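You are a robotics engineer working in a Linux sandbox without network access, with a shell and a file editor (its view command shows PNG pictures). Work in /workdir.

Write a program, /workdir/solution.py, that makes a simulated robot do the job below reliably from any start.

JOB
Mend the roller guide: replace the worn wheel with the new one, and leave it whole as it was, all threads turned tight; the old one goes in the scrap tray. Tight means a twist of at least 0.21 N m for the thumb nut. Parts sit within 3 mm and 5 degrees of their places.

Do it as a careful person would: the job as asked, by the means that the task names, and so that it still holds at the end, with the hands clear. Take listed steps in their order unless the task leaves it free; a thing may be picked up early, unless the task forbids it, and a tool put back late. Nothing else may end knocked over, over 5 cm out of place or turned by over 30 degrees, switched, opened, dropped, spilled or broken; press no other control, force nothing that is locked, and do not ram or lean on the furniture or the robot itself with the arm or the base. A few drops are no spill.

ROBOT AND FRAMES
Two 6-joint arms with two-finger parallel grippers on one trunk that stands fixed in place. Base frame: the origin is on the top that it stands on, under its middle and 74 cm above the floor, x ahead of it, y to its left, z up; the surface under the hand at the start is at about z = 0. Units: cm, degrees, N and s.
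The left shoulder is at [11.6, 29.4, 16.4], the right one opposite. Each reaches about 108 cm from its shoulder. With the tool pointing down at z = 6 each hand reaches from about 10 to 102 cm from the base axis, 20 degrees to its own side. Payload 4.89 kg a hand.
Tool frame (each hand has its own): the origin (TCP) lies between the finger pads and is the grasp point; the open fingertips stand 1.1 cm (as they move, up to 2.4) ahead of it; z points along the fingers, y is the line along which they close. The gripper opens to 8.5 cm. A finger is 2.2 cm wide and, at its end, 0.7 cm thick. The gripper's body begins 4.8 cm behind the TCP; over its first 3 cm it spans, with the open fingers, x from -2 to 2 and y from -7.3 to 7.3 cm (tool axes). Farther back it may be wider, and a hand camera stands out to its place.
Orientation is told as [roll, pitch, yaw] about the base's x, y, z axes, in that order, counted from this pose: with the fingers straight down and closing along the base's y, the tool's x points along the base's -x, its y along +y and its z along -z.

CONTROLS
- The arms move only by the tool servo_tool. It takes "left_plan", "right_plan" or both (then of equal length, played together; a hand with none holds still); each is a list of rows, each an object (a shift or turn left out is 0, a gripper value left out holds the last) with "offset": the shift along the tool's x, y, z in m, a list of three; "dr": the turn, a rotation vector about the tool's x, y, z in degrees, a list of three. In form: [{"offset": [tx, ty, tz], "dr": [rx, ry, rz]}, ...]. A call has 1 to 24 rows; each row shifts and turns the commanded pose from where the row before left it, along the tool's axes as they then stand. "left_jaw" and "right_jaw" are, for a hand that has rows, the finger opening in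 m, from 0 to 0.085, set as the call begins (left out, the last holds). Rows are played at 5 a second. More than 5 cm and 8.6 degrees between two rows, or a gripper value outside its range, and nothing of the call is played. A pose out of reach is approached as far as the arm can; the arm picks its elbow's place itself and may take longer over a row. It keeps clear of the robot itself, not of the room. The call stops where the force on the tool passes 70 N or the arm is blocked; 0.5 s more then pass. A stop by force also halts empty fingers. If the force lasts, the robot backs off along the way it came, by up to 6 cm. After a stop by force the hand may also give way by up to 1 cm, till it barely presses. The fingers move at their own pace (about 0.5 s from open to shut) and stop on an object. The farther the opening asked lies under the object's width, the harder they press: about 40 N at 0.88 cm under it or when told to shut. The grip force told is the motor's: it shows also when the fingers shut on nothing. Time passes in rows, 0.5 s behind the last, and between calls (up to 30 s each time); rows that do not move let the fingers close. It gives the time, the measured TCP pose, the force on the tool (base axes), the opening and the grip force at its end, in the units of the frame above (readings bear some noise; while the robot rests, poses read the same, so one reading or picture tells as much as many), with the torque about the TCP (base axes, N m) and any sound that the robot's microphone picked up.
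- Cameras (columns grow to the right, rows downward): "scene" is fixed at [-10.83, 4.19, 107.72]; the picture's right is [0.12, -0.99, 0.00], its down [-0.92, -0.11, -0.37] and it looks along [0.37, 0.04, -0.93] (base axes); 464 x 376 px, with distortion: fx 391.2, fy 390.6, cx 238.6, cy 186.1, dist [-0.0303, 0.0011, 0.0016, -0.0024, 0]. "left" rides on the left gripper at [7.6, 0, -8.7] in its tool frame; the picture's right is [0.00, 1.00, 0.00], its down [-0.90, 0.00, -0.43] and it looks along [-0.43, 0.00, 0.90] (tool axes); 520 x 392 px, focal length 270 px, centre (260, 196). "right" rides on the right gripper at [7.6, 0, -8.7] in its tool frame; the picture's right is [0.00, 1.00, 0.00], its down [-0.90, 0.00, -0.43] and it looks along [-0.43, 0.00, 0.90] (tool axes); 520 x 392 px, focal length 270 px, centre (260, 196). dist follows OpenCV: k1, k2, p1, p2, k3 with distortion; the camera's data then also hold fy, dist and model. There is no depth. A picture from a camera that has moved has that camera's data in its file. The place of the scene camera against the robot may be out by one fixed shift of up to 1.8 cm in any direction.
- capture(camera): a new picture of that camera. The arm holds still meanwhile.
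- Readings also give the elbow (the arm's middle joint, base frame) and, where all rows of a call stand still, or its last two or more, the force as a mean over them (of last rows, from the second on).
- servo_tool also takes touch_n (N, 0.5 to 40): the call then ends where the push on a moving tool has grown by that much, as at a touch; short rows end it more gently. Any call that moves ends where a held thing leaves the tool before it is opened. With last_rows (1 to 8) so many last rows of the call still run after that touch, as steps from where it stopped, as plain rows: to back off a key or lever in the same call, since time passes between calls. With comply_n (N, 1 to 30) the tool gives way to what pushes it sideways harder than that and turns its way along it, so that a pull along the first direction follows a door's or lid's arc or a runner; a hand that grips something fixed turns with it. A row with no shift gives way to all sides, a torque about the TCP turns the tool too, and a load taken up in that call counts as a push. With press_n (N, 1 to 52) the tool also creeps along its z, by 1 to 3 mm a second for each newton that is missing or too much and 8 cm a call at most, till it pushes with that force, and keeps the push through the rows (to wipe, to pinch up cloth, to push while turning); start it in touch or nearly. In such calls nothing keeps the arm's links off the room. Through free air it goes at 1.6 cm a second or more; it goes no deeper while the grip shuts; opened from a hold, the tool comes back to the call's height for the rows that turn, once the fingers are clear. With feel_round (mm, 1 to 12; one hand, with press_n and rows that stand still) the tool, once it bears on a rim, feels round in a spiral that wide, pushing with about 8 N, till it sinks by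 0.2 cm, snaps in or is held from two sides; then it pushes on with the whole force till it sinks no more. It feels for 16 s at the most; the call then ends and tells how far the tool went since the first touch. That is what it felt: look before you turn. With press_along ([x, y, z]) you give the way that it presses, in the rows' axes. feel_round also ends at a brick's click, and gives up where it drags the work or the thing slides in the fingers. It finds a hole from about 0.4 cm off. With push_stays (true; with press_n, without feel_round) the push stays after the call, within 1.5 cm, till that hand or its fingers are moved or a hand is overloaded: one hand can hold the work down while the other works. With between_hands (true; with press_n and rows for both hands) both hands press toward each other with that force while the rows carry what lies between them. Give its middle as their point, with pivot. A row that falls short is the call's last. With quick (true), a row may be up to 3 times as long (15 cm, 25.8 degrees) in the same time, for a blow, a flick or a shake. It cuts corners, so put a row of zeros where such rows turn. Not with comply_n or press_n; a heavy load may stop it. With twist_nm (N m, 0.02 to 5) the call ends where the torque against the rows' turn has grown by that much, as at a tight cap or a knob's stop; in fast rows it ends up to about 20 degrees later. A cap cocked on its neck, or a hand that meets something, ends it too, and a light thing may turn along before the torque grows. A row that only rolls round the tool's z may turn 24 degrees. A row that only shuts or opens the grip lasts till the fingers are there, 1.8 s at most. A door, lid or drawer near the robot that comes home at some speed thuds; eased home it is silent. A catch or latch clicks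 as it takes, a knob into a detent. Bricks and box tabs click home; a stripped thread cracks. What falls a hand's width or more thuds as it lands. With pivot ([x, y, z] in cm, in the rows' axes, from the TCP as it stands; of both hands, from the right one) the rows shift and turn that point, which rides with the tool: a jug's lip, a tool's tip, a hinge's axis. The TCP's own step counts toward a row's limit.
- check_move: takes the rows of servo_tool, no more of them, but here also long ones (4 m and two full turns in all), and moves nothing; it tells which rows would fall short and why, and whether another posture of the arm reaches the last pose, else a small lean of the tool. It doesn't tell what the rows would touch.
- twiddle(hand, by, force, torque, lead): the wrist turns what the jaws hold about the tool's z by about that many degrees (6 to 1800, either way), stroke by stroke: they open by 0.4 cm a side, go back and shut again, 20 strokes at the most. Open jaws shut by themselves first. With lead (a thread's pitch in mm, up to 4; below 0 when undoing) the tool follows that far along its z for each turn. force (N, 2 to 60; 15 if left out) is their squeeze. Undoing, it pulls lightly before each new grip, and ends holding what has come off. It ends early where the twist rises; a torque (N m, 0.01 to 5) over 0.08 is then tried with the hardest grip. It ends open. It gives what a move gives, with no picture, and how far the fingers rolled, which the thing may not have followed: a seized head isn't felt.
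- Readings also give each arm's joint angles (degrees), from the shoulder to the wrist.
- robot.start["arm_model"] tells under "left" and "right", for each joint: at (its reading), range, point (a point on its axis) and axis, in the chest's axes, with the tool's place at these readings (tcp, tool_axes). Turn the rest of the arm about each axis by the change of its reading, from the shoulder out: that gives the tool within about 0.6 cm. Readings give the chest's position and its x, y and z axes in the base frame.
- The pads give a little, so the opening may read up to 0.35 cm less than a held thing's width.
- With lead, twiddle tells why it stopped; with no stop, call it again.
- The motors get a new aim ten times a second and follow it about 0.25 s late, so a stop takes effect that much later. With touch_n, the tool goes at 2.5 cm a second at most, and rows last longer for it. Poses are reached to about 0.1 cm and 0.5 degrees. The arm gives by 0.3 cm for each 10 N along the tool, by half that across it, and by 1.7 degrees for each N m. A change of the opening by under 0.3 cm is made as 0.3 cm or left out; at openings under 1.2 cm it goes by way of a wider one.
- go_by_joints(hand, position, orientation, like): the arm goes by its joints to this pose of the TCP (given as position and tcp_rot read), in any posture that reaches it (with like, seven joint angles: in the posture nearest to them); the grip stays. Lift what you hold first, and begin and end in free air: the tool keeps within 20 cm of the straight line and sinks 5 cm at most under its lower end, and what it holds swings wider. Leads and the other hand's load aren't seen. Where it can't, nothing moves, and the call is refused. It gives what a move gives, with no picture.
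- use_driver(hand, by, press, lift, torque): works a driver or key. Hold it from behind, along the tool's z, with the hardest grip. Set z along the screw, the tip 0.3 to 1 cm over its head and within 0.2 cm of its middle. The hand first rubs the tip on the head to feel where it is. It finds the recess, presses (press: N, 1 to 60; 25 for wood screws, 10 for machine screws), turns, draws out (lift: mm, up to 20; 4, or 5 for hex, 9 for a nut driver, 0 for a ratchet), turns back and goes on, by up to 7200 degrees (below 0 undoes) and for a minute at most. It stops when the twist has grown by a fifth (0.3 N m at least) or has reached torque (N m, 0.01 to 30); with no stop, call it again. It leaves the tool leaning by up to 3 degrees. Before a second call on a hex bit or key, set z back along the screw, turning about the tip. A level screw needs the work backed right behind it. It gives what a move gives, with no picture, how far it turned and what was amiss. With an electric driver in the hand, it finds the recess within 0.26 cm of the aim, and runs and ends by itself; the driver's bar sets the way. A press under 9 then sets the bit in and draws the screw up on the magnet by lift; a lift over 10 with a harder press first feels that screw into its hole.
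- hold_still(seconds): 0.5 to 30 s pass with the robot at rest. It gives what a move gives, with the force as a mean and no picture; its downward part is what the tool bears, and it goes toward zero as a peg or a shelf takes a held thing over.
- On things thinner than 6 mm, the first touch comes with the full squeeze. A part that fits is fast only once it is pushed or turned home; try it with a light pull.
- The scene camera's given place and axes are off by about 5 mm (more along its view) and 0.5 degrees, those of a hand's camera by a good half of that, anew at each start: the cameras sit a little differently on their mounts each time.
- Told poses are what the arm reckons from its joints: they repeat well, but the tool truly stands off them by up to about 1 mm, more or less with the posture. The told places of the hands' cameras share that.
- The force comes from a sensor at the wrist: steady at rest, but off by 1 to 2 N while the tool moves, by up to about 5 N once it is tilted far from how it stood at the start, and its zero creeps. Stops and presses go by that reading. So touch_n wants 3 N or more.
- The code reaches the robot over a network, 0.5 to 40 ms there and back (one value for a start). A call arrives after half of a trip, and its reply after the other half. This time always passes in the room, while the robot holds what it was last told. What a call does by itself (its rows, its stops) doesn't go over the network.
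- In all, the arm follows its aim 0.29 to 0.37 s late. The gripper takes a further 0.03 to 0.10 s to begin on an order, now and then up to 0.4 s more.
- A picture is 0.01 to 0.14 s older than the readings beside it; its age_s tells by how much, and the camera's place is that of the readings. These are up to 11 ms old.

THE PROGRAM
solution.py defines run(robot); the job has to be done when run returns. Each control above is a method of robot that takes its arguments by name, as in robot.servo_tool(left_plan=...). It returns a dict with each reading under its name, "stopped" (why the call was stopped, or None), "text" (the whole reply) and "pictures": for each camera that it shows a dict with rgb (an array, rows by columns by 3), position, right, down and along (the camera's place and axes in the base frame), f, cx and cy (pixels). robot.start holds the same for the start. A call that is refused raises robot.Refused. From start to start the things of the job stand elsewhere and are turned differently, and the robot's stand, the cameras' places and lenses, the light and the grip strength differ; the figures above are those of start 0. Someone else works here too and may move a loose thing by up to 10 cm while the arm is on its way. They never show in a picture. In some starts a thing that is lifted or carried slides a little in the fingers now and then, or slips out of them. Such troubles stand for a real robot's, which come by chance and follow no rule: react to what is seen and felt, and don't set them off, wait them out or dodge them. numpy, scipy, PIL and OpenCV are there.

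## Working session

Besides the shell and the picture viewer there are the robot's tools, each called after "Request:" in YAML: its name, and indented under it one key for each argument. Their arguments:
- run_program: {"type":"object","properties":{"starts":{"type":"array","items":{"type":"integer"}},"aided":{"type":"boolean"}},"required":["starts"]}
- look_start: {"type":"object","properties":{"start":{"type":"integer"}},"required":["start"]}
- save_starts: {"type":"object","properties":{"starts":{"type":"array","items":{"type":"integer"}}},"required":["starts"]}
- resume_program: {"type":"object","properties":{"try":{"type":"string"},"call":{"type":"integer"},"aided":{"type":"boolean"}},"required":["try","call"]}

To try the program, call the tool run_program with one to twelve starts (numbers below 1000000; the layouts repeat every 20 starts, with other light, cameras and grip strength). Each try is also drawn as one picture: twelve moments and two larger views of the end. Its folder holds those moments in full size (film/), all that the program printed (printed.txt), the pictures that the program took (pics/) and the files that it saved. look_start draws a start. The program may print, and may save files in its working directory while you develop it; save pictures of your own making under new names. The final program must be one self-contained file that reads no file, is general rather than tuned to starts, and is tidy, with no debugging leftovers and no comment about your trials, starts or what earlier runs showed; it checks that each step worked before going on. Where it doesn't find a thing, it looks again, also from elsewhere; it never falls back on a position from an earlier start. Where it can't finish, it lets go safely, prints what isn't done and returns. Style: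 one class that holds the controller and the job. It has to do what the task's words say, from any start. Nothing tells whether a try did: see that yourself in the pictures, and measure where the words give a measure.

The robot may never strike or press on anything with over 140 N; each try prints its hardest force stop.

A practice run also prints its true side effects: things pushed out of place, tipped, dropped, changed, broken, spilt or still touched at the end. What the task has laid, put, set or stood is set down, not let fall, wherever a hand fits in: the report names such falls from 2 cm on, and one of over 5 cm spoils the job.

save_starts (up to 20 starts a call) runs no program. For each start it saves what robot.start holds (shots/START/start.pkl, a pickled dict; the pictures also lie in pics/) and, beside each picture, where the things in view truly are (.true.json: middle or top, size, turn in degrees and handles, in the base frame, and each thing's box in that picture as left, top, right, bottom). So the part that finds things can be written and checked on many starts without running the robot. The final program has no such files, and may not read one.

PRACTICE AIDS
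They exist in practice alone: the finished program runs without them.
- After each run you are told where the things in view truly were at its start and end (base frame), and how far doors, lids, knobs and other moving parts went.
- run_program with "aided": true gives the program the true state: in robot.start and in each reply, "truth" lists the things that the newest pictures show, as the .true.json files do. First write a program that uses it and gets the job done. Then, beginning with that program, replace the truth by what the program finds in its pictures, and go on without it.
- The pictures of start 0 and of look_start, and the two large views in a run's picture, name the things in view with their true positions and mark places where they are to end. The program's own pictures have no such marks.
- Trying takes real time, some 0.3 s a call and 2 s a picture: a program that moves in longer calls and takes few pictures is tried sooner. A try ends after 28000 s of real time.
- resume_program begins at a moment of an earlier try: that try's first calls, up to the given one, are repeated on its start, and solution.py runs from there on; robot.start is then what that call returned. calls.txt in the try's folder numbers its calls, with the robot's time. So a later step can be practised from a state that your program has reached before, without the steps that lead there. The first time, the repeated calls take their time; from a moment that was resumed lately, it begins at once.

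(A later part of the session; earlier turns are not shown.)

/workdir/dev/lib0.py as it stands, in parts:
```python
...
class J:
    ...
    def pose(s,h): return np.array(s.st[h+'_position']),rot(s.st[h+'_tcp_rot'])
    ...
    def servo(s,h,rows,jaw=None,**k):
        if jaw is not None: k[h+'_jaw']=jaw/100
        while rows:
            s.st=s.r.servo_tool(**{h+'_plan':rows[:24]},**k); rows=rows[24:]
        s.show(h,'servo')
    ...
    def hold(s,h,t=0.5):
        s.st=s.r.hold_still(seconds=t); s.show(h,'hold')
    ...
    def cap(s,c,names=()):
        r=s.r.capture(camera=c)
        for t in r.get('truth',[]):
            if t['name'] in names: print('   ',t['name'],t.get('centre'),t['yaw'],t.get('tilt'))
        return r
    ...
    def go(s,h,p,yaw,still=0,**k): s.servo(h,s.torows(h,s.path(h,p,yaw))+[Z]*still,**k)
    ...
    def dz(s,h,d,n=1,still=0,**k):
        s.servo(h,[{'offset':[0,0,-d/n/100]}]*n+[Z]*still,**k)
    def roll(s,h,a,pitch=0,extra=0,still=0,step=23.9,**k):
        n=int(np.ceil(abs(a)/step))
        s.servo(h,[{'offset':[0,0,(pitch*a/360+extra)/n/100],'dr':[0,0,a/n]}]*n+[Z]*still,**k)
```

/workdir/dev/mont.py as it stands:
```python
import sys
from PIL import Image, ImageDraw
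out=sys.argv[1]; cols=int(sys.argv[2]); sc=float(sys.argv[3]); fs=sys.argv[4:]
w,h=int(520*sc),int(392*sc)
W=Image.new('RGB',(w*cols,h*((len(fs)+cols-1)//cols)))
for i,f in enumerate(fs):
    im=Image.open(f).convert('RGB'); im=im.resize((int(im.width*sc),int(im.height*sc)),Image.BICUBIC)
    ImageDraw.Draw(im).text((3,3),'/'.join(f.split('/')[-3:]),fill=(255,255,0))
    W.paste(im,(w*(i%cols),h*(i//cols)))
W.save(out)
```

```bash
cd /workdir; ls runs | tail -1; cat runs/$(ls runs | tail -1)/printed.txt | cut -c1-330
```

```text
006_start7
341.2  [12.97, 15.0, 18.08] [0.2, 0.2, 179.7] F [-0.6, -0.1, 0.3] T [0.02, -0.07, -0.02] w 7.0 0.0  
343.1  [12.91, 14.99, 2.87] [-0.3, -0.4, -179.8] F [-0.06, 0.41, 0.75] T [-0.02, 0.02, 0.01] w 7.0 0.1  
345.3  [12.91, 14.99, 2.88] [-0.2, -0.4, -179.8] F [-0.27, 0.34, 1.6] T [-0.06, 0.01, 0.0] w 5.16 33.8  
346.8  [12.93, 15.04, 18.0] [0.2, 0.1, -179.8] F [-0.7, -0.3, -0.5] T [0.02, -0.11, -0.02] w 5.16 33.6  
349.9  [31.5, 4.97, 17.94] [0.1, -0.2, 90.2] F [-0.8, 1.0, 0.3] T [-0.17, -0.11, 0.0] w 5.16 33.5  
offset 0 0
351.4  [31.47, 4.99, 12.34] [-0.2, -0.1, 89.7] F [-0.34, 0.39, 0.14] T [0.0, -0.13, 0.01] w 5.16 33.8  
352.6  [31.47, 4.99, 12.39] [0.3, 0.0, 90.2] F [-0.66, 0.16, 0.25] T [-0.03, -0.1, -0.02] w 5.16 34.0  
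354.9  [31.47, 5.02, 10.84] [0.3, 0.0, 90.2] F [-0.9, 0.6, 0.4] T [-0.07, -0.1, -0.01] w 5.16 33.5  
355.9 hold [31.46, 5.02, 10.83] [0.3, 0.0, 90.2] F [-0.66, 0.63, 0.53] T [-0.11, -0.08, 0.0] w 5.16 33.9  
    guide base [31.4, 5.0, 5.1] -90.0 0
357.2  [31.44, 4.99, 12.31] [0.3, 0.0, 90.2] F [-0.5, -0.2, -0.4] T [0.02, -0.05, -0.02] w 5.16 33.9  
offset 0 0.12
358.5  [31.41, 5.1, 12.4] [-0.2, -0.1, 89.7] F [-0.32, 0.23, -0.19] T [-0.04, -0.09, -0.01] w 5.16 34.0  
359.8  [31.5, 5.1, 12.34] [0.1, 0.3, 90.0] F [-1.06, 0.7, -0.87] T [-0.15, -0.15, -0.01] w 5.16 33.4  
362.1  [31.46, 5.1, 10.79] [0.1, 0.3, 90.0] F [-0.7, 0.0, -0.5] T [-0.1, -0.05, -0.01] w 5.16 33.5  
363.1 hold [31.46, 5.1, 10.77] [0.1, 0.3, 90.0] F [-0.94, 0.03, -0.11] T [-0.05, -0.12, -0.02] w 5.16 33.7  
    guide base [31.4, 5.0, 5.1] -90.0 0
364.4  [31.54, 5.18, 12.36] [0.1, 0.3, 90.0] F [-0.6, 0.1, -0.4] T [-0.02, -0.09, -0.03] w 5.16 33.9  
offset 0.12 0
365.6  [31.54, 4.97, 12.35] [0.1, 0.3, 90.0] F [-0.42, 0.45, -0.44] T [-0.08, -0.09, -0.01] w 5.16 33.8  
366.9  [31.52, 4.97, 12.32] [-0.3, -0.3, 90.0] F [-0.68, 0.69, -0.01] T [-0.12, -0.14, -0.01] w 5.16 33.7  
369.2  [31.48, 5.03, 10.81] [-0.1, -0.3, 90.0] F [-3.7, -0.6, 1.2] T [0.0, 0.06, 0.01] w 5.16 33.5  
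370.2 hold [31.48, 5.03, 10.79] [-0.1, -0.3, 90.0] F [-3.68, -0.78, 1.18] T [0.03, 0.07, 0.01] w 5.16 33.2  
    guide base [31.4, 5.0, 5.1] -90.0 0
371.5  [31.59, 5.04, 12.36] [-0.3, -0.3, 90.0] F [-0.4, 0.3, -0.7] T [-0.04, -0.06, -0.02] w 5.16 33.3  
offset 0 -0.25
372.8  [31.42, 4.72, 12.34] [0.2, -0.3, 90.0] F [-0.58, 0.3, -0.74] T [-0.06, -0.06, 0.0] w 5.16 33.7  
374.1  [31.4, 4.74, 12.43] [0.1, 0.2, 90.0] F [-0.87, 0.1, -0.78] T [-0.03, -0.14, 0.0] w 5.16 33.3  
375.4  [31.43, 4.75, 12.15] [0.1, 0.2, 90.0] F [-0.7, 0.6, 1.5] T [-0.09, -0.12, -0.01] w 5.16 33.8 STOP 
385.1  [31.44, 5.09, 5.02] [0.1, 0.2, 90.0] F [-0.6, 0.53, 2.1] T [-0.17, -0.02, -0.02] w 5.16 33.6  ['the right tool went since the first touch: [0.02, 0.34, -7.12]']
386.1 hold [31.44, 5.09, 5.02] [0.1, 0.2, 90.0] F [-2.31, -1.39, 10.55] T [-0.17, -0.04, -0.02] w 5.16 33.8  
    guide base [31.4, 5.0, 5.1] -90.0 0
387.4  [31.39, 5.06, 11.9] [0.1, 0.0, 90.0] F [-0.1, 0.3, -1.3] T [-0.05, -0.03, -0.03] w 5.16 33.3  
offset -0.25 0
388.7  [31.24, 5.0, 12.43] [0.0, -0.1, 90.0] F [-0.59, 0.34, -0.56] T [-0.04, -0.06, -0.02] w 5.16 34.2  
389.9  [31.21, 5.02, 12.3] [0.0, -0.1, 90.0] F [-0.5, 0.72, -0.47] T [-0.11, -0.11, -0.01] w 5.16 33.4  
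391.5  [31.37, 5.03, 11.87] [-0.4, -0.1, 90.0] F [2.9, 2.1, -1.0] T [-0.14, -0.15, 0.0] w 5.16 33.7 STOP 
404.2  [31.38, 5.04, 7.99] [-0.5, -0.3, 90.0] F [5.02, 2.32, 2.11] T [-0.02, -0.05, 0.01] w 5.16 33.7  
405.2 hold [31.38, 5.04, 7.98] [-0.5, -0.3, 90.0] F [5.56, 3.3, 2.07] T [-0.02, -0.07, 0.01] w 5.16 33.1  
    guide base [31.4, 5.0, 5.1] -90.0 0
406.5  [31.16, 5.0, 12.15] [0.0, -0.2, 90.0] F [0.3, 0.3, 0.0] T [-0.04, -0.01, -0.01] w 5.16 33.4  
407.7  [31.47, 4.93, 12.44] [-0.1, 0.3, 90.0] F [-1.23, -0.16, 0.42] T [0.01, -0.2, 0.0] w 5.16 33.2  
409.0  [31.45, 5.04, 12.33] [0.0, -0.2, 90.0] F [-0.64, -0.27, 0.16] T [0.03, -0.07, -0.02] w 5.16 33.3  
411.3  [31.47, 5.04, 10.72] [0.0, -0.2, 90.0] F [-0.5, 0.9, -0.1] T [-0.13, -0.07, 0.0] w 5.16 33.3  
414.6  [31.45, 5.08, 5.04] [0.0, -0.2, 90.0] F [-0.8, 0.2, 1.1] T [-0.08, -0.08, 0.0] w 5.16 33.4 STOP 
415.9  [31.45, 5.08, 5.04] [0.0, -0.2, 90.0] F [-0.3, 0.45, 0.71] T [-0.04, -0.07, 0.0] w 7.08 0.0  
417.6  [31.43, 5.02, 17.99] [0.2, 0.1, 90.0] F [-0.84, 0.15, 0.85] T [-0.07, -0.1, -0.01] w 7.08 0.1  
    guide base [31.4, 5.0, 5.1] -90.0 0
420.7  [14.05, -4.06, 17.9] [-0.1, 0.4, 180.0] F [0.0, 1.0, 0.9] T [-0.14, -0.01, 0.0] w 3.96 0.1  
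422.6  [13.96, -4.04, 2.95] [0.0, -0.1, 180.0] F [-0.52, 0.53, -0.16] T [0.02, -0.13, 0.01] w 3.96 0.1  
424.1  [13.95, -4.04, 2.96] [0.0, -0.1, 180.0] F [-0.69, -0.22, 0.41] T [0.0, -0.12, 0.0] w 2.2 33.9  
425.6  [14.01, -3.95, 17.99] [0.0, -0.2, 180.0] F [0.0, 0.0, -0.1] T [-0.03, 0.01, -0.01] w 2.2 33.9  
428.6  [31.45, 5.06, 18.01] [0.0, 0.1, 90.2] F [-0.4, -0.5, 0.2] T [0.05, -0.07, -0.01] w 2.2 33.6  
offset 0 0.15
430.1  [31.5, 5.1, 12.4] [0.0, 0.1, 89.8] F [-0.44, 0.28, 0.22] T [-0.03, -0.09, 0.0] w 2.2 33.7  
431.4  [31.38, 5.19, 12.38] [0.0, 0.1, 89.8] F [-0.66, 0.36, 0.6] T [-0.07, -0.1, 0.0] w 2.2 33.8  
433.2  [31.42, 5.09, 11.69] [0.0, 0.2, 89.9] F [0.1, -2.3, -0.3] T [-0.13, -0.09, -0.01] w 2.2 33.6 STOP 
445.9  [31.41, 5.11, 7.05] [0.0, 0.2, 89.9] F [-0.52, -3.42, 2.25] T [-0.18, -0.06, 0.0] w 2.2 34.1  
446.9 hold [31.41, 5.11, 7.05] [0.0, 0.2, 89.9] F [-0.67, -3.3, 3.3] T [-0.13, -0.02, 0.0] w 2.2 33.6  
    guide base [31.4, 5.0, 5.1] -90.0 0
448.2  [31.41, 5.21, 12.29] [0.1, 0.1, 90.0] F [-0.7, 0.8, -0.2] T [-0.13, -0.09, -0.02] w 2.2 33.8  
offset 0 -0.3
449.5  [31.47, 4.68, 12.43] [0.1, 0.1, 89.9] F [-0.56, 0.74, 0.43] T [-0.15, -0.02, -0.01] w 2.2 33.9  
450.8  [31.46, 4.68, 12.43] [-0.4, -0.5, 89.9] F [-0.71, 0.63, 0.66] T [-0.05, -0.12, -0.03] w 2.2 34.1  
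452.3  [31.44, 4.67, 11.97] [-0.4, -0.5, 89.9] F [0.1, 0.1, 1.6] T [-0.01, -0.01, -0.01] w 2.2 33.9 STOP 
460.6  [31.39, 5.01, 7.03] [0.1, -0.5, 89.9] F [-0.39, 0.61, 3.06] T [-0.07, -0.1, 0.01] w 2.12 32.8 STOP ['the right tool went since the first touch: [-0.04, 0.31, -4.96]', 'stopped in row 3 (right hand): it sank and bears again, or is held from two sides; the commanded pose is now the measured one']
461.6 hold [31.4, 5.01, 7.03] [0.1, -0.5, 89.9] F [-0.73, 0.43, 0.93] T [-0.06, -0.12, 0.01] w 2.12 33.0  
    guide base [31.4, 5.0, 5.1] -90.0 0
462.9  [31.41, 4.99, 12.41] [0.1, -0.5, 89.9] F [-0.6, 0.9, -0.2] T [-0.13, -0.08, -0.02] w 2.12 32.2  
464.2  [31.49, 4.99, 12.42] [0.0, 0.0, 89.9] F [-0.82, 0.69, 0.03] T [-0.09, -0.15, -0.01] w 2.12 32.3  
465.5  [31.41, 5.01, 12.42] [0.0, 0.0, 89.9] F [-0.61, 0.55, 0.0] T [-0.08, -0.1, 0.0] w 2.12 32.4  
467.8  [31.4, 5.02, 10.84] [0.0, 0.0, 89.9] F [-0.1, 0.0, 0.9] T [-0.02, -0.01, 0.01] w 2.12 32.9  
470.9  [31.39, 5.01, 7.01] [0.0, 0.0, 89.9] F [0.6, 0.5, 1.5] T [0.0, 0.04, 0.0] w 2.12 32.9 STOP 
472.2  [31.39, 5.01, 7.01] [0.0, 0.0, 89.9] F [0.21, 0.24, 0.96] T [-0.04, -0.01, 0.0] w 4.04 0.0  
473.9  [31.48, 5.01, 18.02] [0.0, 0.0, 89.9] F [-0.81, -0.1, 0.35] T [-0.05, -0.08, -0.01] w 4.04 0.1  
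    black spacer [31.4, 5.0, 5.0] -77.0 0
477.0  [39.88, 22.4, 17.98] [0.0, 0.1, 0.2] F [-0.1, 0.2, -0.2] T [-0.05, -0.01, 0.0] w 4.04 0.1  
477.9  [42.52, 22.43, 17.95] [0.0, -0.1, 0.2] F [-0.8, 0.5, 0.3] T [-0.08, -0.12, 0.01] w 7.04 0.0  
479.8  [42.46, 22.37, 2.94] [0.0, -0.3, 0.2] F [0.15, 0.76, 0.79] T [-0.13, 0.07, 0.02] w 7.04 0.0  
481.2  [42.47, 22.37, 2.96] [-0.1, 0.1, -0.2] F [-0.04, 0.66, 1.56] T [-0.14, 0.01, 0.01] w 5.2 33.5  
482.7  [42.49, 22.42, 17.96] [0.1, -0.1, 0.3] F [-0.9, 0.5, -0.7] T [-0.09, -0.12, -0.02] w 5.2 33.5  
485.8  [31.36, 5.06, 18.0] [0.0, 0.2, 90.0] F [-0.4, 1.5, -0.2] T [-0.22, -0.04, 0.0] w 5.2 33.4  
487.3  [31.48, 4.97, 12.32] [0.0, -0.3, 89.9] F [0.31, 0.71, -0.05] T [-0.12, -0.02, 0.01] w 5.2 33.9  
488.6  [31.46, 4.96, 12.41] [0.0, 0.3, 89.9] F [0.01, 0.71, 0.59] T [-0.1, 0.03, -0.01] w 5.2 33.6  
490.9  [31.43, 4.97, 10.84] [0.0, 0.3, 89.9] F [-0.5, 0.7, 0.7] T [-0.17, -0.04, 0.01] w 5.2 34.0  
493.7  [31.45, 4.97, 8.87] [0.0, 0.2, 89.9] F [-0.4, -0.5, 1.2] T [0.02, -0.06, 0.01] w 5.2 33.6 STOP 
495.0  [31.44, 4.97, 8.87] [0.0, 0.2, 89.9] F [-0.45, -0.26, 0.98] T [0.01, -0.05, 0.01] w 7.04 0.0  
496.7  [31.41, 5.0, 18.04] [-0.1, 0.1, 89.9] F [-0.25, -0.22, 0.49] T [-0.05, -0.06, -0.01] w 7.08 0.0  
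    wheel [31.5, 12.4, 3.0] -90.0 0
    wheel [31.5, 12.4, 7.0] -90.0 0
    wheel [31.5, 5.0, 7.0] 164.0 0
    wheel [31.5, 5.0, 3.0] -98.0 0
    wheel [31.4, -2.4, 3.0] -90.0 0
    wheel [31.4, -2.4, 7.0] -90.0 0
498.0  [20.51, 7.12, 17.95] [-0.3, 0.1, 89.9] F [0.0, 0.1, 0.9] T [-0.01, 0.01, 0.0] w 5.08 0.0  
499.9  [20.46, 7.11, 2.62] [0.4, -0.4, 89.9] F [0.13, 0.88, 0.9] T [-0.06, -0.02, -0.01] w 5.04 0.1  
502.0  [20.46, 7.1, 2.63] [0.3, -0.4, 90.3] F [-0.07, -0.44, 2.2] T [-0.09, 0.03, -0.07] w 2.8 33.9  
503.5  [20.46, 7.08, 17.9] [0.0, 0.2, 89.9] F [0.4, 0.5, -2.3] T [-0.08, 0.06, -0.01] w 2.8 34.2  
504.8  [31.46, 5.01, 18.04] [0.0, 0.1, 89.9] F [-0.6, 0.3, -1.7] T [-0.04, -0.12, -0.02] w 2.8 34.4  
offset 0 0.15
506.3  [31.46, 5.15, 13.42] [0.0, 0.1, 89.9] F [-0.38, 1.08, -2.1] T [-0.17, -0.06, 0.0] w 2.8 34.6  
507.5  [31.45, 5.14, 13.42] [0.0, 0.1, 89.9] F [-0.51, 1.04, -1.75] T [-0.17, -0.08, 0.0] w 2.8 35.1  
509.3  [31.44, 5.16, 12.77] [0.0, -0.4, 89.9] F [-0.1, 0.5, -1.9] T [-0.09, -0.02, -0.01] w 2.8 34.0 STOP 
522.6  [31.49, 5.02, 10.83] [0.1, -0.7, 89.8] F [0.54, -0.16, 3.15] T [0.14, -0.11, -0.08] w 2.8 34.3 STOP ['the right tool went since the first touch: [0.04, -0.11, -0.01]', 'stopped in row 3 (right hand): it sank and bears again, or is held from two sides; the commanded pose is now the measured one']
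523.6 hold [31.47, 5.03, 10.84] [0.1, -0.7, 89.9] F [-1.22, -0.17, -1.84] T [0.01, -0.11, -0.09] w 2.8 34.7  
    guide base [31.4, 5.0, 5.1] -90.0 0
524.9  [31.46, 5.02, 13.32] [0.1, -0.7, 90.0] F [0.5, 0.7, -3.2] T [-0.09, 0.07, -0.02] w 2.8 34.6  
offset 0.25 0
526.2  [31.73, 5.01, 13.48] [0.0, 0.1, 90.0] F [-0.63, 0.46, -2.39] T [-0.09, -0.08, -0.01] w 2.8 34.7  
527.5  [31.74, 5.01, 13.4] [0.0, 0.1, 90.0] F [-0.64, 0.25, -2.19] T [0.0, -0.14, -0.01] w 2.8 34.2  
529.2  [31.72, 4.99, 12.84] [0.1, -0.2, 90.0] F [-0.4, 1.1, -1.4] T [-0.17, -0.06, -0.01] w 2.8 34.1 STOP 
535.7  [31.46, 4.99, 10.84] [0.1, -0.2, 90.0] F [-0.65, 0.55, 2.41] T [-0.11, -0.07, 0.03] w 2.8 34.7 STOP ['the right tool went since the first touch: [-0.27, 0.02, -2.0]', 'stopped in row 3 (right hand): it sank and bears again, or is held from two sides; the commanded pose is now the measured one']
536.7 hold [31.47, 5.0, 10.86] [0.0, -0.2, 90.0] F [-0.56, 0.76, -0.94] T [-0.12, -0.02, 0.01] w 2.8 34.7  
    guide base [31.4, 5.0, 5.1] -90.0 0
538.0  [31.45, 5.02, 13.39] [0.0, -0.2, 90.0] F [-0.4, 1.1, -2.3] T [-0.17, -0.08, -0.03] w 2.8 34.9  
539.2  [31.45, 5.01, 13.38] [0.0, -0.2, 90.0] F [-0.36, 0.88, -2.51] T [-0.12, -0.07, -0.02] w 2.8 34.9  
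540.5  [31.44, 5.02, 13.4] [0.0, 0.3, 90.0] F [-0.21, 0.49, -2.43] T [-0.1, -0.02, 0.0] w 2.8 34.9  
542.8  [31.42, 5.03, 11.8] [0.0, 0.3, 90.0] F [-0.4, 0.9, -2.0] T [-0.11, -0.06, 0.0] w 2.8 33.8  
545.6  [31.48, 5.02, 10.86] [0.0, 0.0, 90.0] F [-0.2, 0.5, -0.8] T [0.08, -0.01, 0.01] w 2.8 34.8 STOP 
546.9  [31.48, 5.02, 10.86] [0.0, 0.0, 90.0] F [-0.01, 0.19, 0.25] T [-0.04, 0.0, 0.0] w 4.96 0.1  
548.4  [31.45, 4.93, 18.0] [0.0, 0.0, 90.0] F [-0.76, 0.0, 0.73] T [-0.11, -0.09, -0.02] w 4.96 0.1  
    tie bar [31.5, 5.0, 8.8] -90.0 0
551.5  [22.03, -14.93, 18.0] [0.2, 0.3, 180.0] F [0.4, 1.0, 0.7] T [-0.16, 0.07, -0.02] w 4.56 0.0  
553.3  [22.02, -14.95, 3.36] [-0.2, -0.3, 180.0] F [0.51, 1.22, 0.58] T [-0.09, -0.1, 0.0] w 4.56 0.1  
555.5  [22.03, -14.95, 3.37] [-0.2, -0.3, 180.0] F [-0.05, 0.8, 0.65] T [-0.14, 0.01, -0.01] w 3.12 33.9  
557.0  [22.0, -14.93, 17.94] [0.2, 0.1, 179.9] F [0.0, 0.8, 0.1] T [-0.11, 0.01, -0.01] w 3.12 34.2  
558.3  [31.44, -8.12, 18.01] [0.0, -0.1, 180.0] F [-0.3, -0.1, -0.2] T [0.0, -0.06, -0.02] w 3.12 34.3  
```

```bash
cd /workdir && tail -2 runs/006_start7/calls.txt; cat dev/lib0.py > solution.py; cat >> solution.py <<'EOF'
def run(robot):
    j=J(robot); h='right'; gx,gy=31.45,5-13.2
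    def pull():
        j.hold(h); j.dz(h,0.25,still=3); f=j.st[h+'_mean force'][2]
        if f<-2.5: j.dz(h,-0.25)
        return f<-2.5
    print('offset 0.3 feel')
    j.go(h,[gx,gy+0.3,14.2],205,still=2); j.go(h,[gx,gy+0.3,14.2],205,still=2)
    j.dz(h,-1.4,8,touch_n=4); j.hold(h); j.cap(h,['thumb nut'])
    j.servo(h,[Z]*3,press_n=5,feel_round=5); j.hold(h); j.cap(h,['thumb nut'])
    for off in (0.25,0.15,0.0):
        print('offset',off)
        j.dz(h,14.2-j.pose(h)[0][2])
        j.go(h,[gx,gy+off,14.2],205,still=2); j.go(h,[gx,gy+off,14.2],205,still=2)
        j.dz(h,-1.4,8,touch_n=4); j.hold(h)
        j.roll(h,160,pitch=0.125,still=3);  j.roll(h,160,pitch=0.125,still=3); j.cap(h,['thumb nut'])
        if pull(): break
    for k in range(8):
        j.servo(h,[Z],jaw=4.2); j.roll(h,-320); j.servo(h,[Z]*2,jaw=2.5)
        z=j.pose(h)[0][2]
        if z<13.0: break
        j.roll(h,320,pitch=0.125,twist_nm=0.12); j.cap(h,['thumb nut'])
        if j.st['stopped']: break
    j.roll(h,320,pitch=0.125,twist_nm=0.08,step=8); j.hold(h); j.cap(h,['thumb nut'])
    for k in range(14):
        j.roll(h,3,pitch=0.125,still=3)
        if abs(j.st[h+'_wrist_torque'][2])>0.4: break
    j.cap(h,['thumb nut','guide base'])
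EOF
```

```text
356 558.3 s servo_tool
357 558.3 s capture
```

Request:
resume_program:
  try: "006_start7"
  call: 357
  aided: true

```text
start 7: the program ran to its end; ended at 686 s after 65 calls; force stops 0; side effects: lg nut1 is still touched; picture: runs/007_start7/film.png
truly, at the start (base frame, cm): wheel middle [31.5, 12.4, 3.0], turned -90.0 degrees; wheel middle [31.5, 12.4, 7.0], turned -90.0 degrees; wheel middle [42.5, 22.4, 1.1], turned 74.0 degrees; wheel middle [31.5, 5.0, 7.0], turned -90.0 degrees; wheel middle [31.5, -2.4, 3.0], turned -90.0 degrees; wheel middle [31.5, -2.4, 7.0], turned -90.0 degrees; tie bar middle [31.5, 5.0, 8.8], turned -90.0 degrees; thumb nut middle [31.5, 18.2, 10.6], turned -90.0 degrees; thumb nut middle [31.5, -8.2, 10.6], turned -90.0 degrees; worn wheel middle [31.5, 5.0, 3.0], turned -90.0 degrees; scrap top [33.4, -24.2, 0.4], turned -69.0 degrees; leaflet middle [55.3, -4.2, 13.3], turned -93.0 degrees; tape measure middle [69.0, -47.0, 3.3], turned -70.0 degrees; scrap tray middle [33.4, -24.2, 1.8], turned -69.0 degrees; guide base middle [31.5, 5.0, 5.1], turned -90.0 degrees
truly, at the end (base frame, cm): wheel middle [31.5, 12.5, 3.0], turned -89.0 degrees; wheel middle [31.5, 12.5, 7.0], turned -89.0 degrees; wheel middle [38.2, 20.1, 1.1], turned 67.0 degrees; black spacer middle [31.6, 5.1, 5.0], turned -89.0 degrees; wheel middle [31.7, 5.1, 3.0], turned -94.0 degrees; wheel middle [31.7, -2.3, 3.0], turned -89.0 degrees; wheel middle [31.7, -2.3, 7.0], turned -89.0 degrees; tie bar middle [31.8, 5.0, 9.9], turned -90.0 degrees; thumb nut middle [14.9, -13.0, 1.2], turned -41.0 degrees; thumb nut middle [31.8, -8.1, 10.7], turned -94.0 degrees; worn wheel middle [33.5, -24.2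, 1.5], turned -90.0 degrees; scrap top [33.4, -24.2, 0.4], turned -69.0 degrees; guide base middle [31.6, 5.1, 5.1], turned -89.0 degrees; scrap tray middle [33.4, -24.2, 1.8], turned -69.0 degrees; leaflet middle [55.3, -4.2, 13.3], turned -93.0 degrees
.8] T [-0.01, 0.12, 0.0] w 4.2 0.1  
651.2  [31.61, -8.2, 13.74] [0.4, 0.5, -154.8] F [2.16, -0.71, 1.1] T [0.02, 0.0, -0.01] w 3.12 26.6  
655.1  [31.66, -8.26, 13.62] [0.3, 0.1, -114.9] F [4.7, -3.6, 0.6] T [-0.02, 0.31, 0.0] w 3.12 26.6  
    thumb nut [14.9, -13.0, 1.2] -41.0 0
    thumb nut [31.8, -8.1, 10.9] 149.0 0
657.0  [31.68, -8.26, 13.61] [0.2, 0.1, -115.1] F [0.28, 0.31, 0.37] T [-0.03, 0.04, -0.01] w 4.16 0.1  
660.5  [31.62, -8.13, 13.6] [0.3, 0.5, -154.9] F [0.4, 0.2, 0.9] T [-0.04, 0.04, 0.0] w 4.16 0.1  
661.8  [31.65, -8.18, 13.61] [0.4, 0.6, -154.9] F [1.83, -0.86, 0.67] T [0.01, -0.04, -0.01] w 3.08 27.6  
665.7  [31.67, -8.24, 13.51] [0.2, -0.1, -114.6] F [4.4, -2.9, 1.4] T [-0.14, 0.22, 0.02] w 3.08 26.8  
    thumb nut [14.9, -13.0, 1.2] -41.0 0
    thumb nut [31.8, -8.1, 10.8] -171.0 0
667.6  [31.7, -8.24, 13.5] [0.1, -0.1, -114.8] F [0.06, 0.35, 1.0] T [-0.07, -0.08, 0.0] w 4.16 0.0  
671.1  [31.61, -8.14, 13.48] [0.3, 0.4, -155.0] F [0.2, 0.8, 1.0] T [-0.12, 0.04, 0.01] w 4.16 0.1  
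672.4  [31.64, -8.18, 13.5] [0.4, 0.5, -155.0] F [1.53, -1.5, 1.15] T [0.0, 0.02, -0.03] w 3.12 26.8  
676.0  [31.76, -8.18, 13.39] [0.7, -0.3, -70.1] F [0.7, 1.5, 1.8] T [0.1, -0.04, -0.12] w 3.08 27.5 STOP ['stopped in row 14 (right hand): the torque grew by the amount asked; the commanded pose is now the measured one']
    thumb nut [14.9, -13.0, 1.2] -41.0 0
    thumb nut [31.8, -8.1, 10.7] -81.0 0
677.8  [31.76, -8.17, 13.39] [0.7, -0.4, -70.4] F [-0.8, 1.4, 0.6] T [-0.15, -0.15, -0.18] w 3.08 26.5 STOP ['stopped in row 2 (right hand): the torque grew by the amount asked; the commanded pose is now the measured one']
678.8 hold [31.76, -8.17, 13.39] [0.7, -0.4, -69.5] F [0.01, 0.97, 0.7] T [-0.1, 0.03, 0.0] w 3.08 27.1  
    thumb nut [14.9, -13.0, 1.2] -41.0 0
    thumb nut [31.8, -8.1, 10.7] -81.0 0
680.3  [31.76, -8.17, 13.39] [0.9, -0.5, -72.0] F [-0.27, 0.01, 0.79] T [-0.01, -0.14, 0.25] w 3.08 27.0  
681.8  [31.76, -8.17, 13.39] [0.9, -0.5, -75.0] F [-0.38, -0.23, 1.14] T [-0.05, -0.11, 0.31] w 3.08 26.5  
683.3  [31.75, -8.17, 13.39] [0.9, -0.5, -77.8] F [-0.58, 0.69, 1.31] T [-0.16, -0.13, 0.39] w 3.08 26.6  
684.8  [31.75, -8.17, 13.39] [1.0, -0.6, -80.9] F [-0.39, 0.48, 1.07] T [-0.24, -0.03, 0.35] w 3.08 27.0  
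686.2  [31.75, -8.17, 13.39] [1.0, -0.3, -83.7] F [0.13, -0.16, 0.65] T [-0.06, -0.04, 0.43] w 3.08 26.6  
    thumb nut [14.9, -13.0, 1.2] -41.0 0
    thumb nut [31.8, -8.1, 10.7] -94.0 0
    guide base [31.6, 5.1, 5.1] -89.0 0
```

```bash
cd /workdir; ls runs | tail -1; cat runs/$(ls runs | tail -1)/printed.txt | cut -c1-330 | head -60
```

```text
007_start7
offset 0.3 feel
566.0  [31.45, -7.93, 14.29] [0.0, -0.1, -155.2] F [0.08, -0.05, 2.06] T [-0.08, -0.01, 0.01] w 3.12 33.7  
567.3  [31.44, -7.92, 14.29] [0.1, 0.1, -154.9] F [-0.67, -0.59, 4.51] T [0.02, -0.02, 0.0] w 3.12 33.9  
568.3  [31.45, -7.91, 14.27] [0.1, 0.2, -154.9] F [0.4, 0.4, 2.3] T [-0.03, -0.02, 0.01] w 3.12 33.9 STOP 
569.3 hold [31.44, -7.91, 14.27] [0.1, 0.1, -154.9] F [0.0, 0.14, 1.62] T [-0.04, 0.02, 0.01] w 3.12 33.6  
    thumb nut [14.9, -13.0, 1.2] -41.0 0
    thumb nut [31.7, -7.8, 11.4] -14.0 3
586.6  [31.27, -8.32, 14.16] [1.3, 0.5, -155.8] F [-0.3, 0.17, 5.15] T [-0.26, -0.01, -0.03] w 3.12 34.2  ['the right tool went since the first touch: [-0.18, -0.41, -0.12]']
587.6 hold [31.26, -8.32, 14.16] [1.3, 0.5, -155.8] F [-0.94, -5.34, 6.25] T [-0.23, 0.03, -0.03] w 3.12 34.0  
    thumb nut [14.9, -13.0, 1.2] -41.0 0
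    thumb nut [31.6, -8.2, 11.4] -13.0 1
offset 0.25
588.5  [31.26, -8.33, 14.16] [1.2, 0.5, -155.8] F [-1.1, -4.1, 6.0] T [-0.21, 0.04, -0.02] w 3.12 34.1  
589.8  [31.34, -8.32, 14.18] [0.8, -0.8, -155.1] F [-3.79, -15.72, 7.54] T [-0.73, 0.13, -0.05] w 3.12 33.7  
591.1  [31.47, -8.07, 14.22] [0.6, 0.0, -154.8] F [-4.32, -23.97, 9.31] T [-0.81, 0.04, -0.05] w 3.08 33.7  
592.2  [31.46, -8.1, 14.22] [0.6, 0.1, -154.8] F [-0.3, -1.2, 1.9] T [-0.1, -0.05, -0.01] w 3.08 33.7 STOP 
593.2 hold [31.46, -8.1, 14.22] [0.6, 0.1, -154.8] F [-0.22, -1.14, 1.57] T [-0.1, -0.03, -0.01] w 3.08 33.5  
595.9  [31.63, -7.95, 14.18] [-0.3, -0.4, 45.0] F [5.97, 5.98, -1.19] T [0.07, -0.27, 0.0] w 3.08 33.7  
598.5  [31.34, -8.34, 14.06] [0.3, -1.0, -115.0] F [-4.9, -9.2, 3.69] T [-0.32, 0.22, 0.01] w 3.08 33.9  
    thumb nut [14.9, -13.0, 1.2] -41.0 0
    thumb nut [31.5, -8.1, 11.3] 29.0 0
599.5 hold [31.34, -8.34, 14.06] [0.3, -1.0, -115.0] F [-5.2, -9.04, 3.72] T [-0.3, 0.22, 0.02] w 3.08 33.3  
601.0  [31.34, -8.34, 14.06] [0.3, -1.0, -115.0] F [-4.24, -5.74, -1.51] T [-0.31, 0.17, 0.01] w 3.08 33.6  
offset 0.15
601.9  [31.34, -8.34, 14.06] [0.3, -0.9, -115.0] F [-2.7, -4.7, -7.0] T [-0.29, 0.16, 0.01] w 3.08 33.8  
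611.7  [31.57, -8.11, 14.35] [0.8, 0.0, -155.2] F [-0.5, -13.74, -0.21] T [-0.57, -0.02, -0.05] w 3.08 33.7  
613.0  [31.55, -8.14, 14.35] [0.3, 0.4, -154.9] F [2.69, -17.53, 1.67] T [-0.67, -0.13, -0.06] w 3.08 33.8  
614.3  [31.59, -8.14, 14.18] [0.3, 0.4, -155.0] F [-0.6, -1.7, 0.5] T [-0.08, -0.02, -0.01] w 3.08 34.0 STOP 
615.3 hold [31.58, -8.14, 14.17] [0.3, 0.4, -154.9] F [-0.34, -1.1, 1.07] T [-0.08, -0.08, -0.01] w 3.08 34.2  
618.0  [31.81, -7.94, 14.16] [-0.7, -0.9, 44.9] F [7.04, 6.87, 0.98] T [0.0, -0.21, 0.04] w 3.08 33.7  
620.6  [31.69, -8.33, 14.08] [0.2, -0.2, -115.1] F [3.98, -5.8, 4.19] T [-0.25, 0.24, 0.0] w 3.08 34.1  
    thumb nut [14.9, -13.0, 1.2] -41.0 0
    thumb nut [31.8, -8.1, 11.3] 29.0 0
621.7 hold [31.69, -8.33, 14.08] [0.2, -0.2, -115.1] F [3.75, -5.7, 4.19] T [-0.22, 0.2, 0.0] w 3.08 33.8  
623.1  [31.65, -8.33, 14.09] [0.4, -0.2, -115.1] F [3.86, -5.06, -2.75] T [-0.19, 0.08, -0.01] w 3.08 33.7  
624.0  [31.66, -8.33, 14.09] [0.4, -0.2, -115.1] F [4.3, -5.7, 2.0] T [-0.25, 0.15, -0.01] w 3.08 33.5  
625.9  [31.7, -8.33, 14.08] [0.2, -0.2, -115.3] F [0.17, 0.79, 1.29] T [-0.16, 0.02, -0.01] w 4.16 0.0  
629.4  [31.57, -8.14, 14.06] [0.2, 0.4, -154.9] F [0.6, 0.4, 0.6] T [-0.06, 0.09, -0.01] w 4.16 0.1  
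630.7  [31.6, -8.19, 14.08] [0.4, 0.4, -154.9] F [0.61, -2.28, 1.46] T [0.0, 0.04, -0.02] w 3.12 27.3  
635.2  [31.7, -8.28, 13.95] [0.5, -0.2, -115.1] F [3.4, -3.9, 1.2] T [-0.22, -0.04, 0.01] w 3.12 27.0  
    thumb nut [14.9, -13.0, 1.2] -41.0 0
    thumb nut [31.8, -8.1, 11.1] 69.0 0
636.7  [31.7, -8.28, 13.94] [0.4, -0.1, -115.4] F [0.09, 0.3, 0.8] T [-0.07, -0.02, -0.02] w 4.2 0.0  
640.2  [31.57, -8.14, 13.91] [0.4, 0.4, -155.1] F [-0.5, 0.7, 0.7] T [-0.1, -0.06, 0.0] w 4.2 0.0  
641.5  [31.62, -8.19, 13.95] [0.5, 0.4, -155.1] F [0.16, -2.1, 1.41] T [-0.23, -0.04, -0.02] w 3.12 26.7  
645.0  [31.69, -8.27, 13.79] [0.3, -0.1, -114.9] F [4.0, -7.2, 3.3] T [-0.1, 0.35, 0.02] w 3.12 27.2  
    thumb nut [14.9, -13.0, 1.2] -41.0 0
    thumb nut [31.8, -8.1, 11.0] 109.0 0
646.5  [31.7, -8.27, 13.78] [0.3, -0.1, -115.2] F [0.35, 0.19, 0.8] T [-0.09, 0.03, 0.0] w 4.2 0.1  
650.0  [31.6, -8.12, 13.73] [0.2, 0.3, -154.8] F [0.9, 0.1, 0.8] T [-0.01, 0.12, 0.0] w 4.2 0.1  
651.2  [31.61, -8.2, 13.74] [0.4, 0.5, -154.8] F [2.16, -0.71, 1.1] T [0.02, 0.0, -0.01] w 3.12 26.6  
655.1  [31.66, -8.26, 13.62] [0.3, 0.1, -114.9] F [4.7, -3.6, 0.6] T [-0.02, 0.31, 0.0] w 3.12 26.6  
    thumb nut [14.9, -13.0, 1.2] -41.0 0
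    thumb nut [31.8, -8.1, 10.9] 149.0 0
657.0  [31.68, -8.26, 13.61] [0.2, 0.1, -115.1] F [0.28, 0.31, 0.37] T [-0.03, 0.04, -0.01] w 4.16 0.1  
660.5  [31.62, -8.13, 13.6] [0.3, 0.5, -154.9] F [0.4, 0.2, 0.9] T [-0.04, 0.04, 0.0] w 4.16 0.1  
661.8  [31.65, -8.18, 13.61] [0.4, 0.6, -154.9] F [1.83, -0.86, 0.67] T [0.01, -0.04, -0.01] w 3.08 27.6  
665.7  [31.67, -8.24, 13.51] [0.2, -0.1, -114.6] F [4.4, -2.9, 1.4] T [-0.14, 0.22, 0.02] w 3.08 26.8  
    thumb nut [14.9, -13.0, 1.2] -41.0 0
    thumb nut [31.8, -8.1, 10.8] -171.0 0
```

```bash
cd /workdir/runs/007_start7; ls pics/*.png | wc -l; python3 /workdir/dev/mont.py /workdir/dev/m.png 4 0.9 $(ls pics/*.png | tail -n 19 | head -11) $(ls pics/*.png | tail -n 1)
```

```text
12
```

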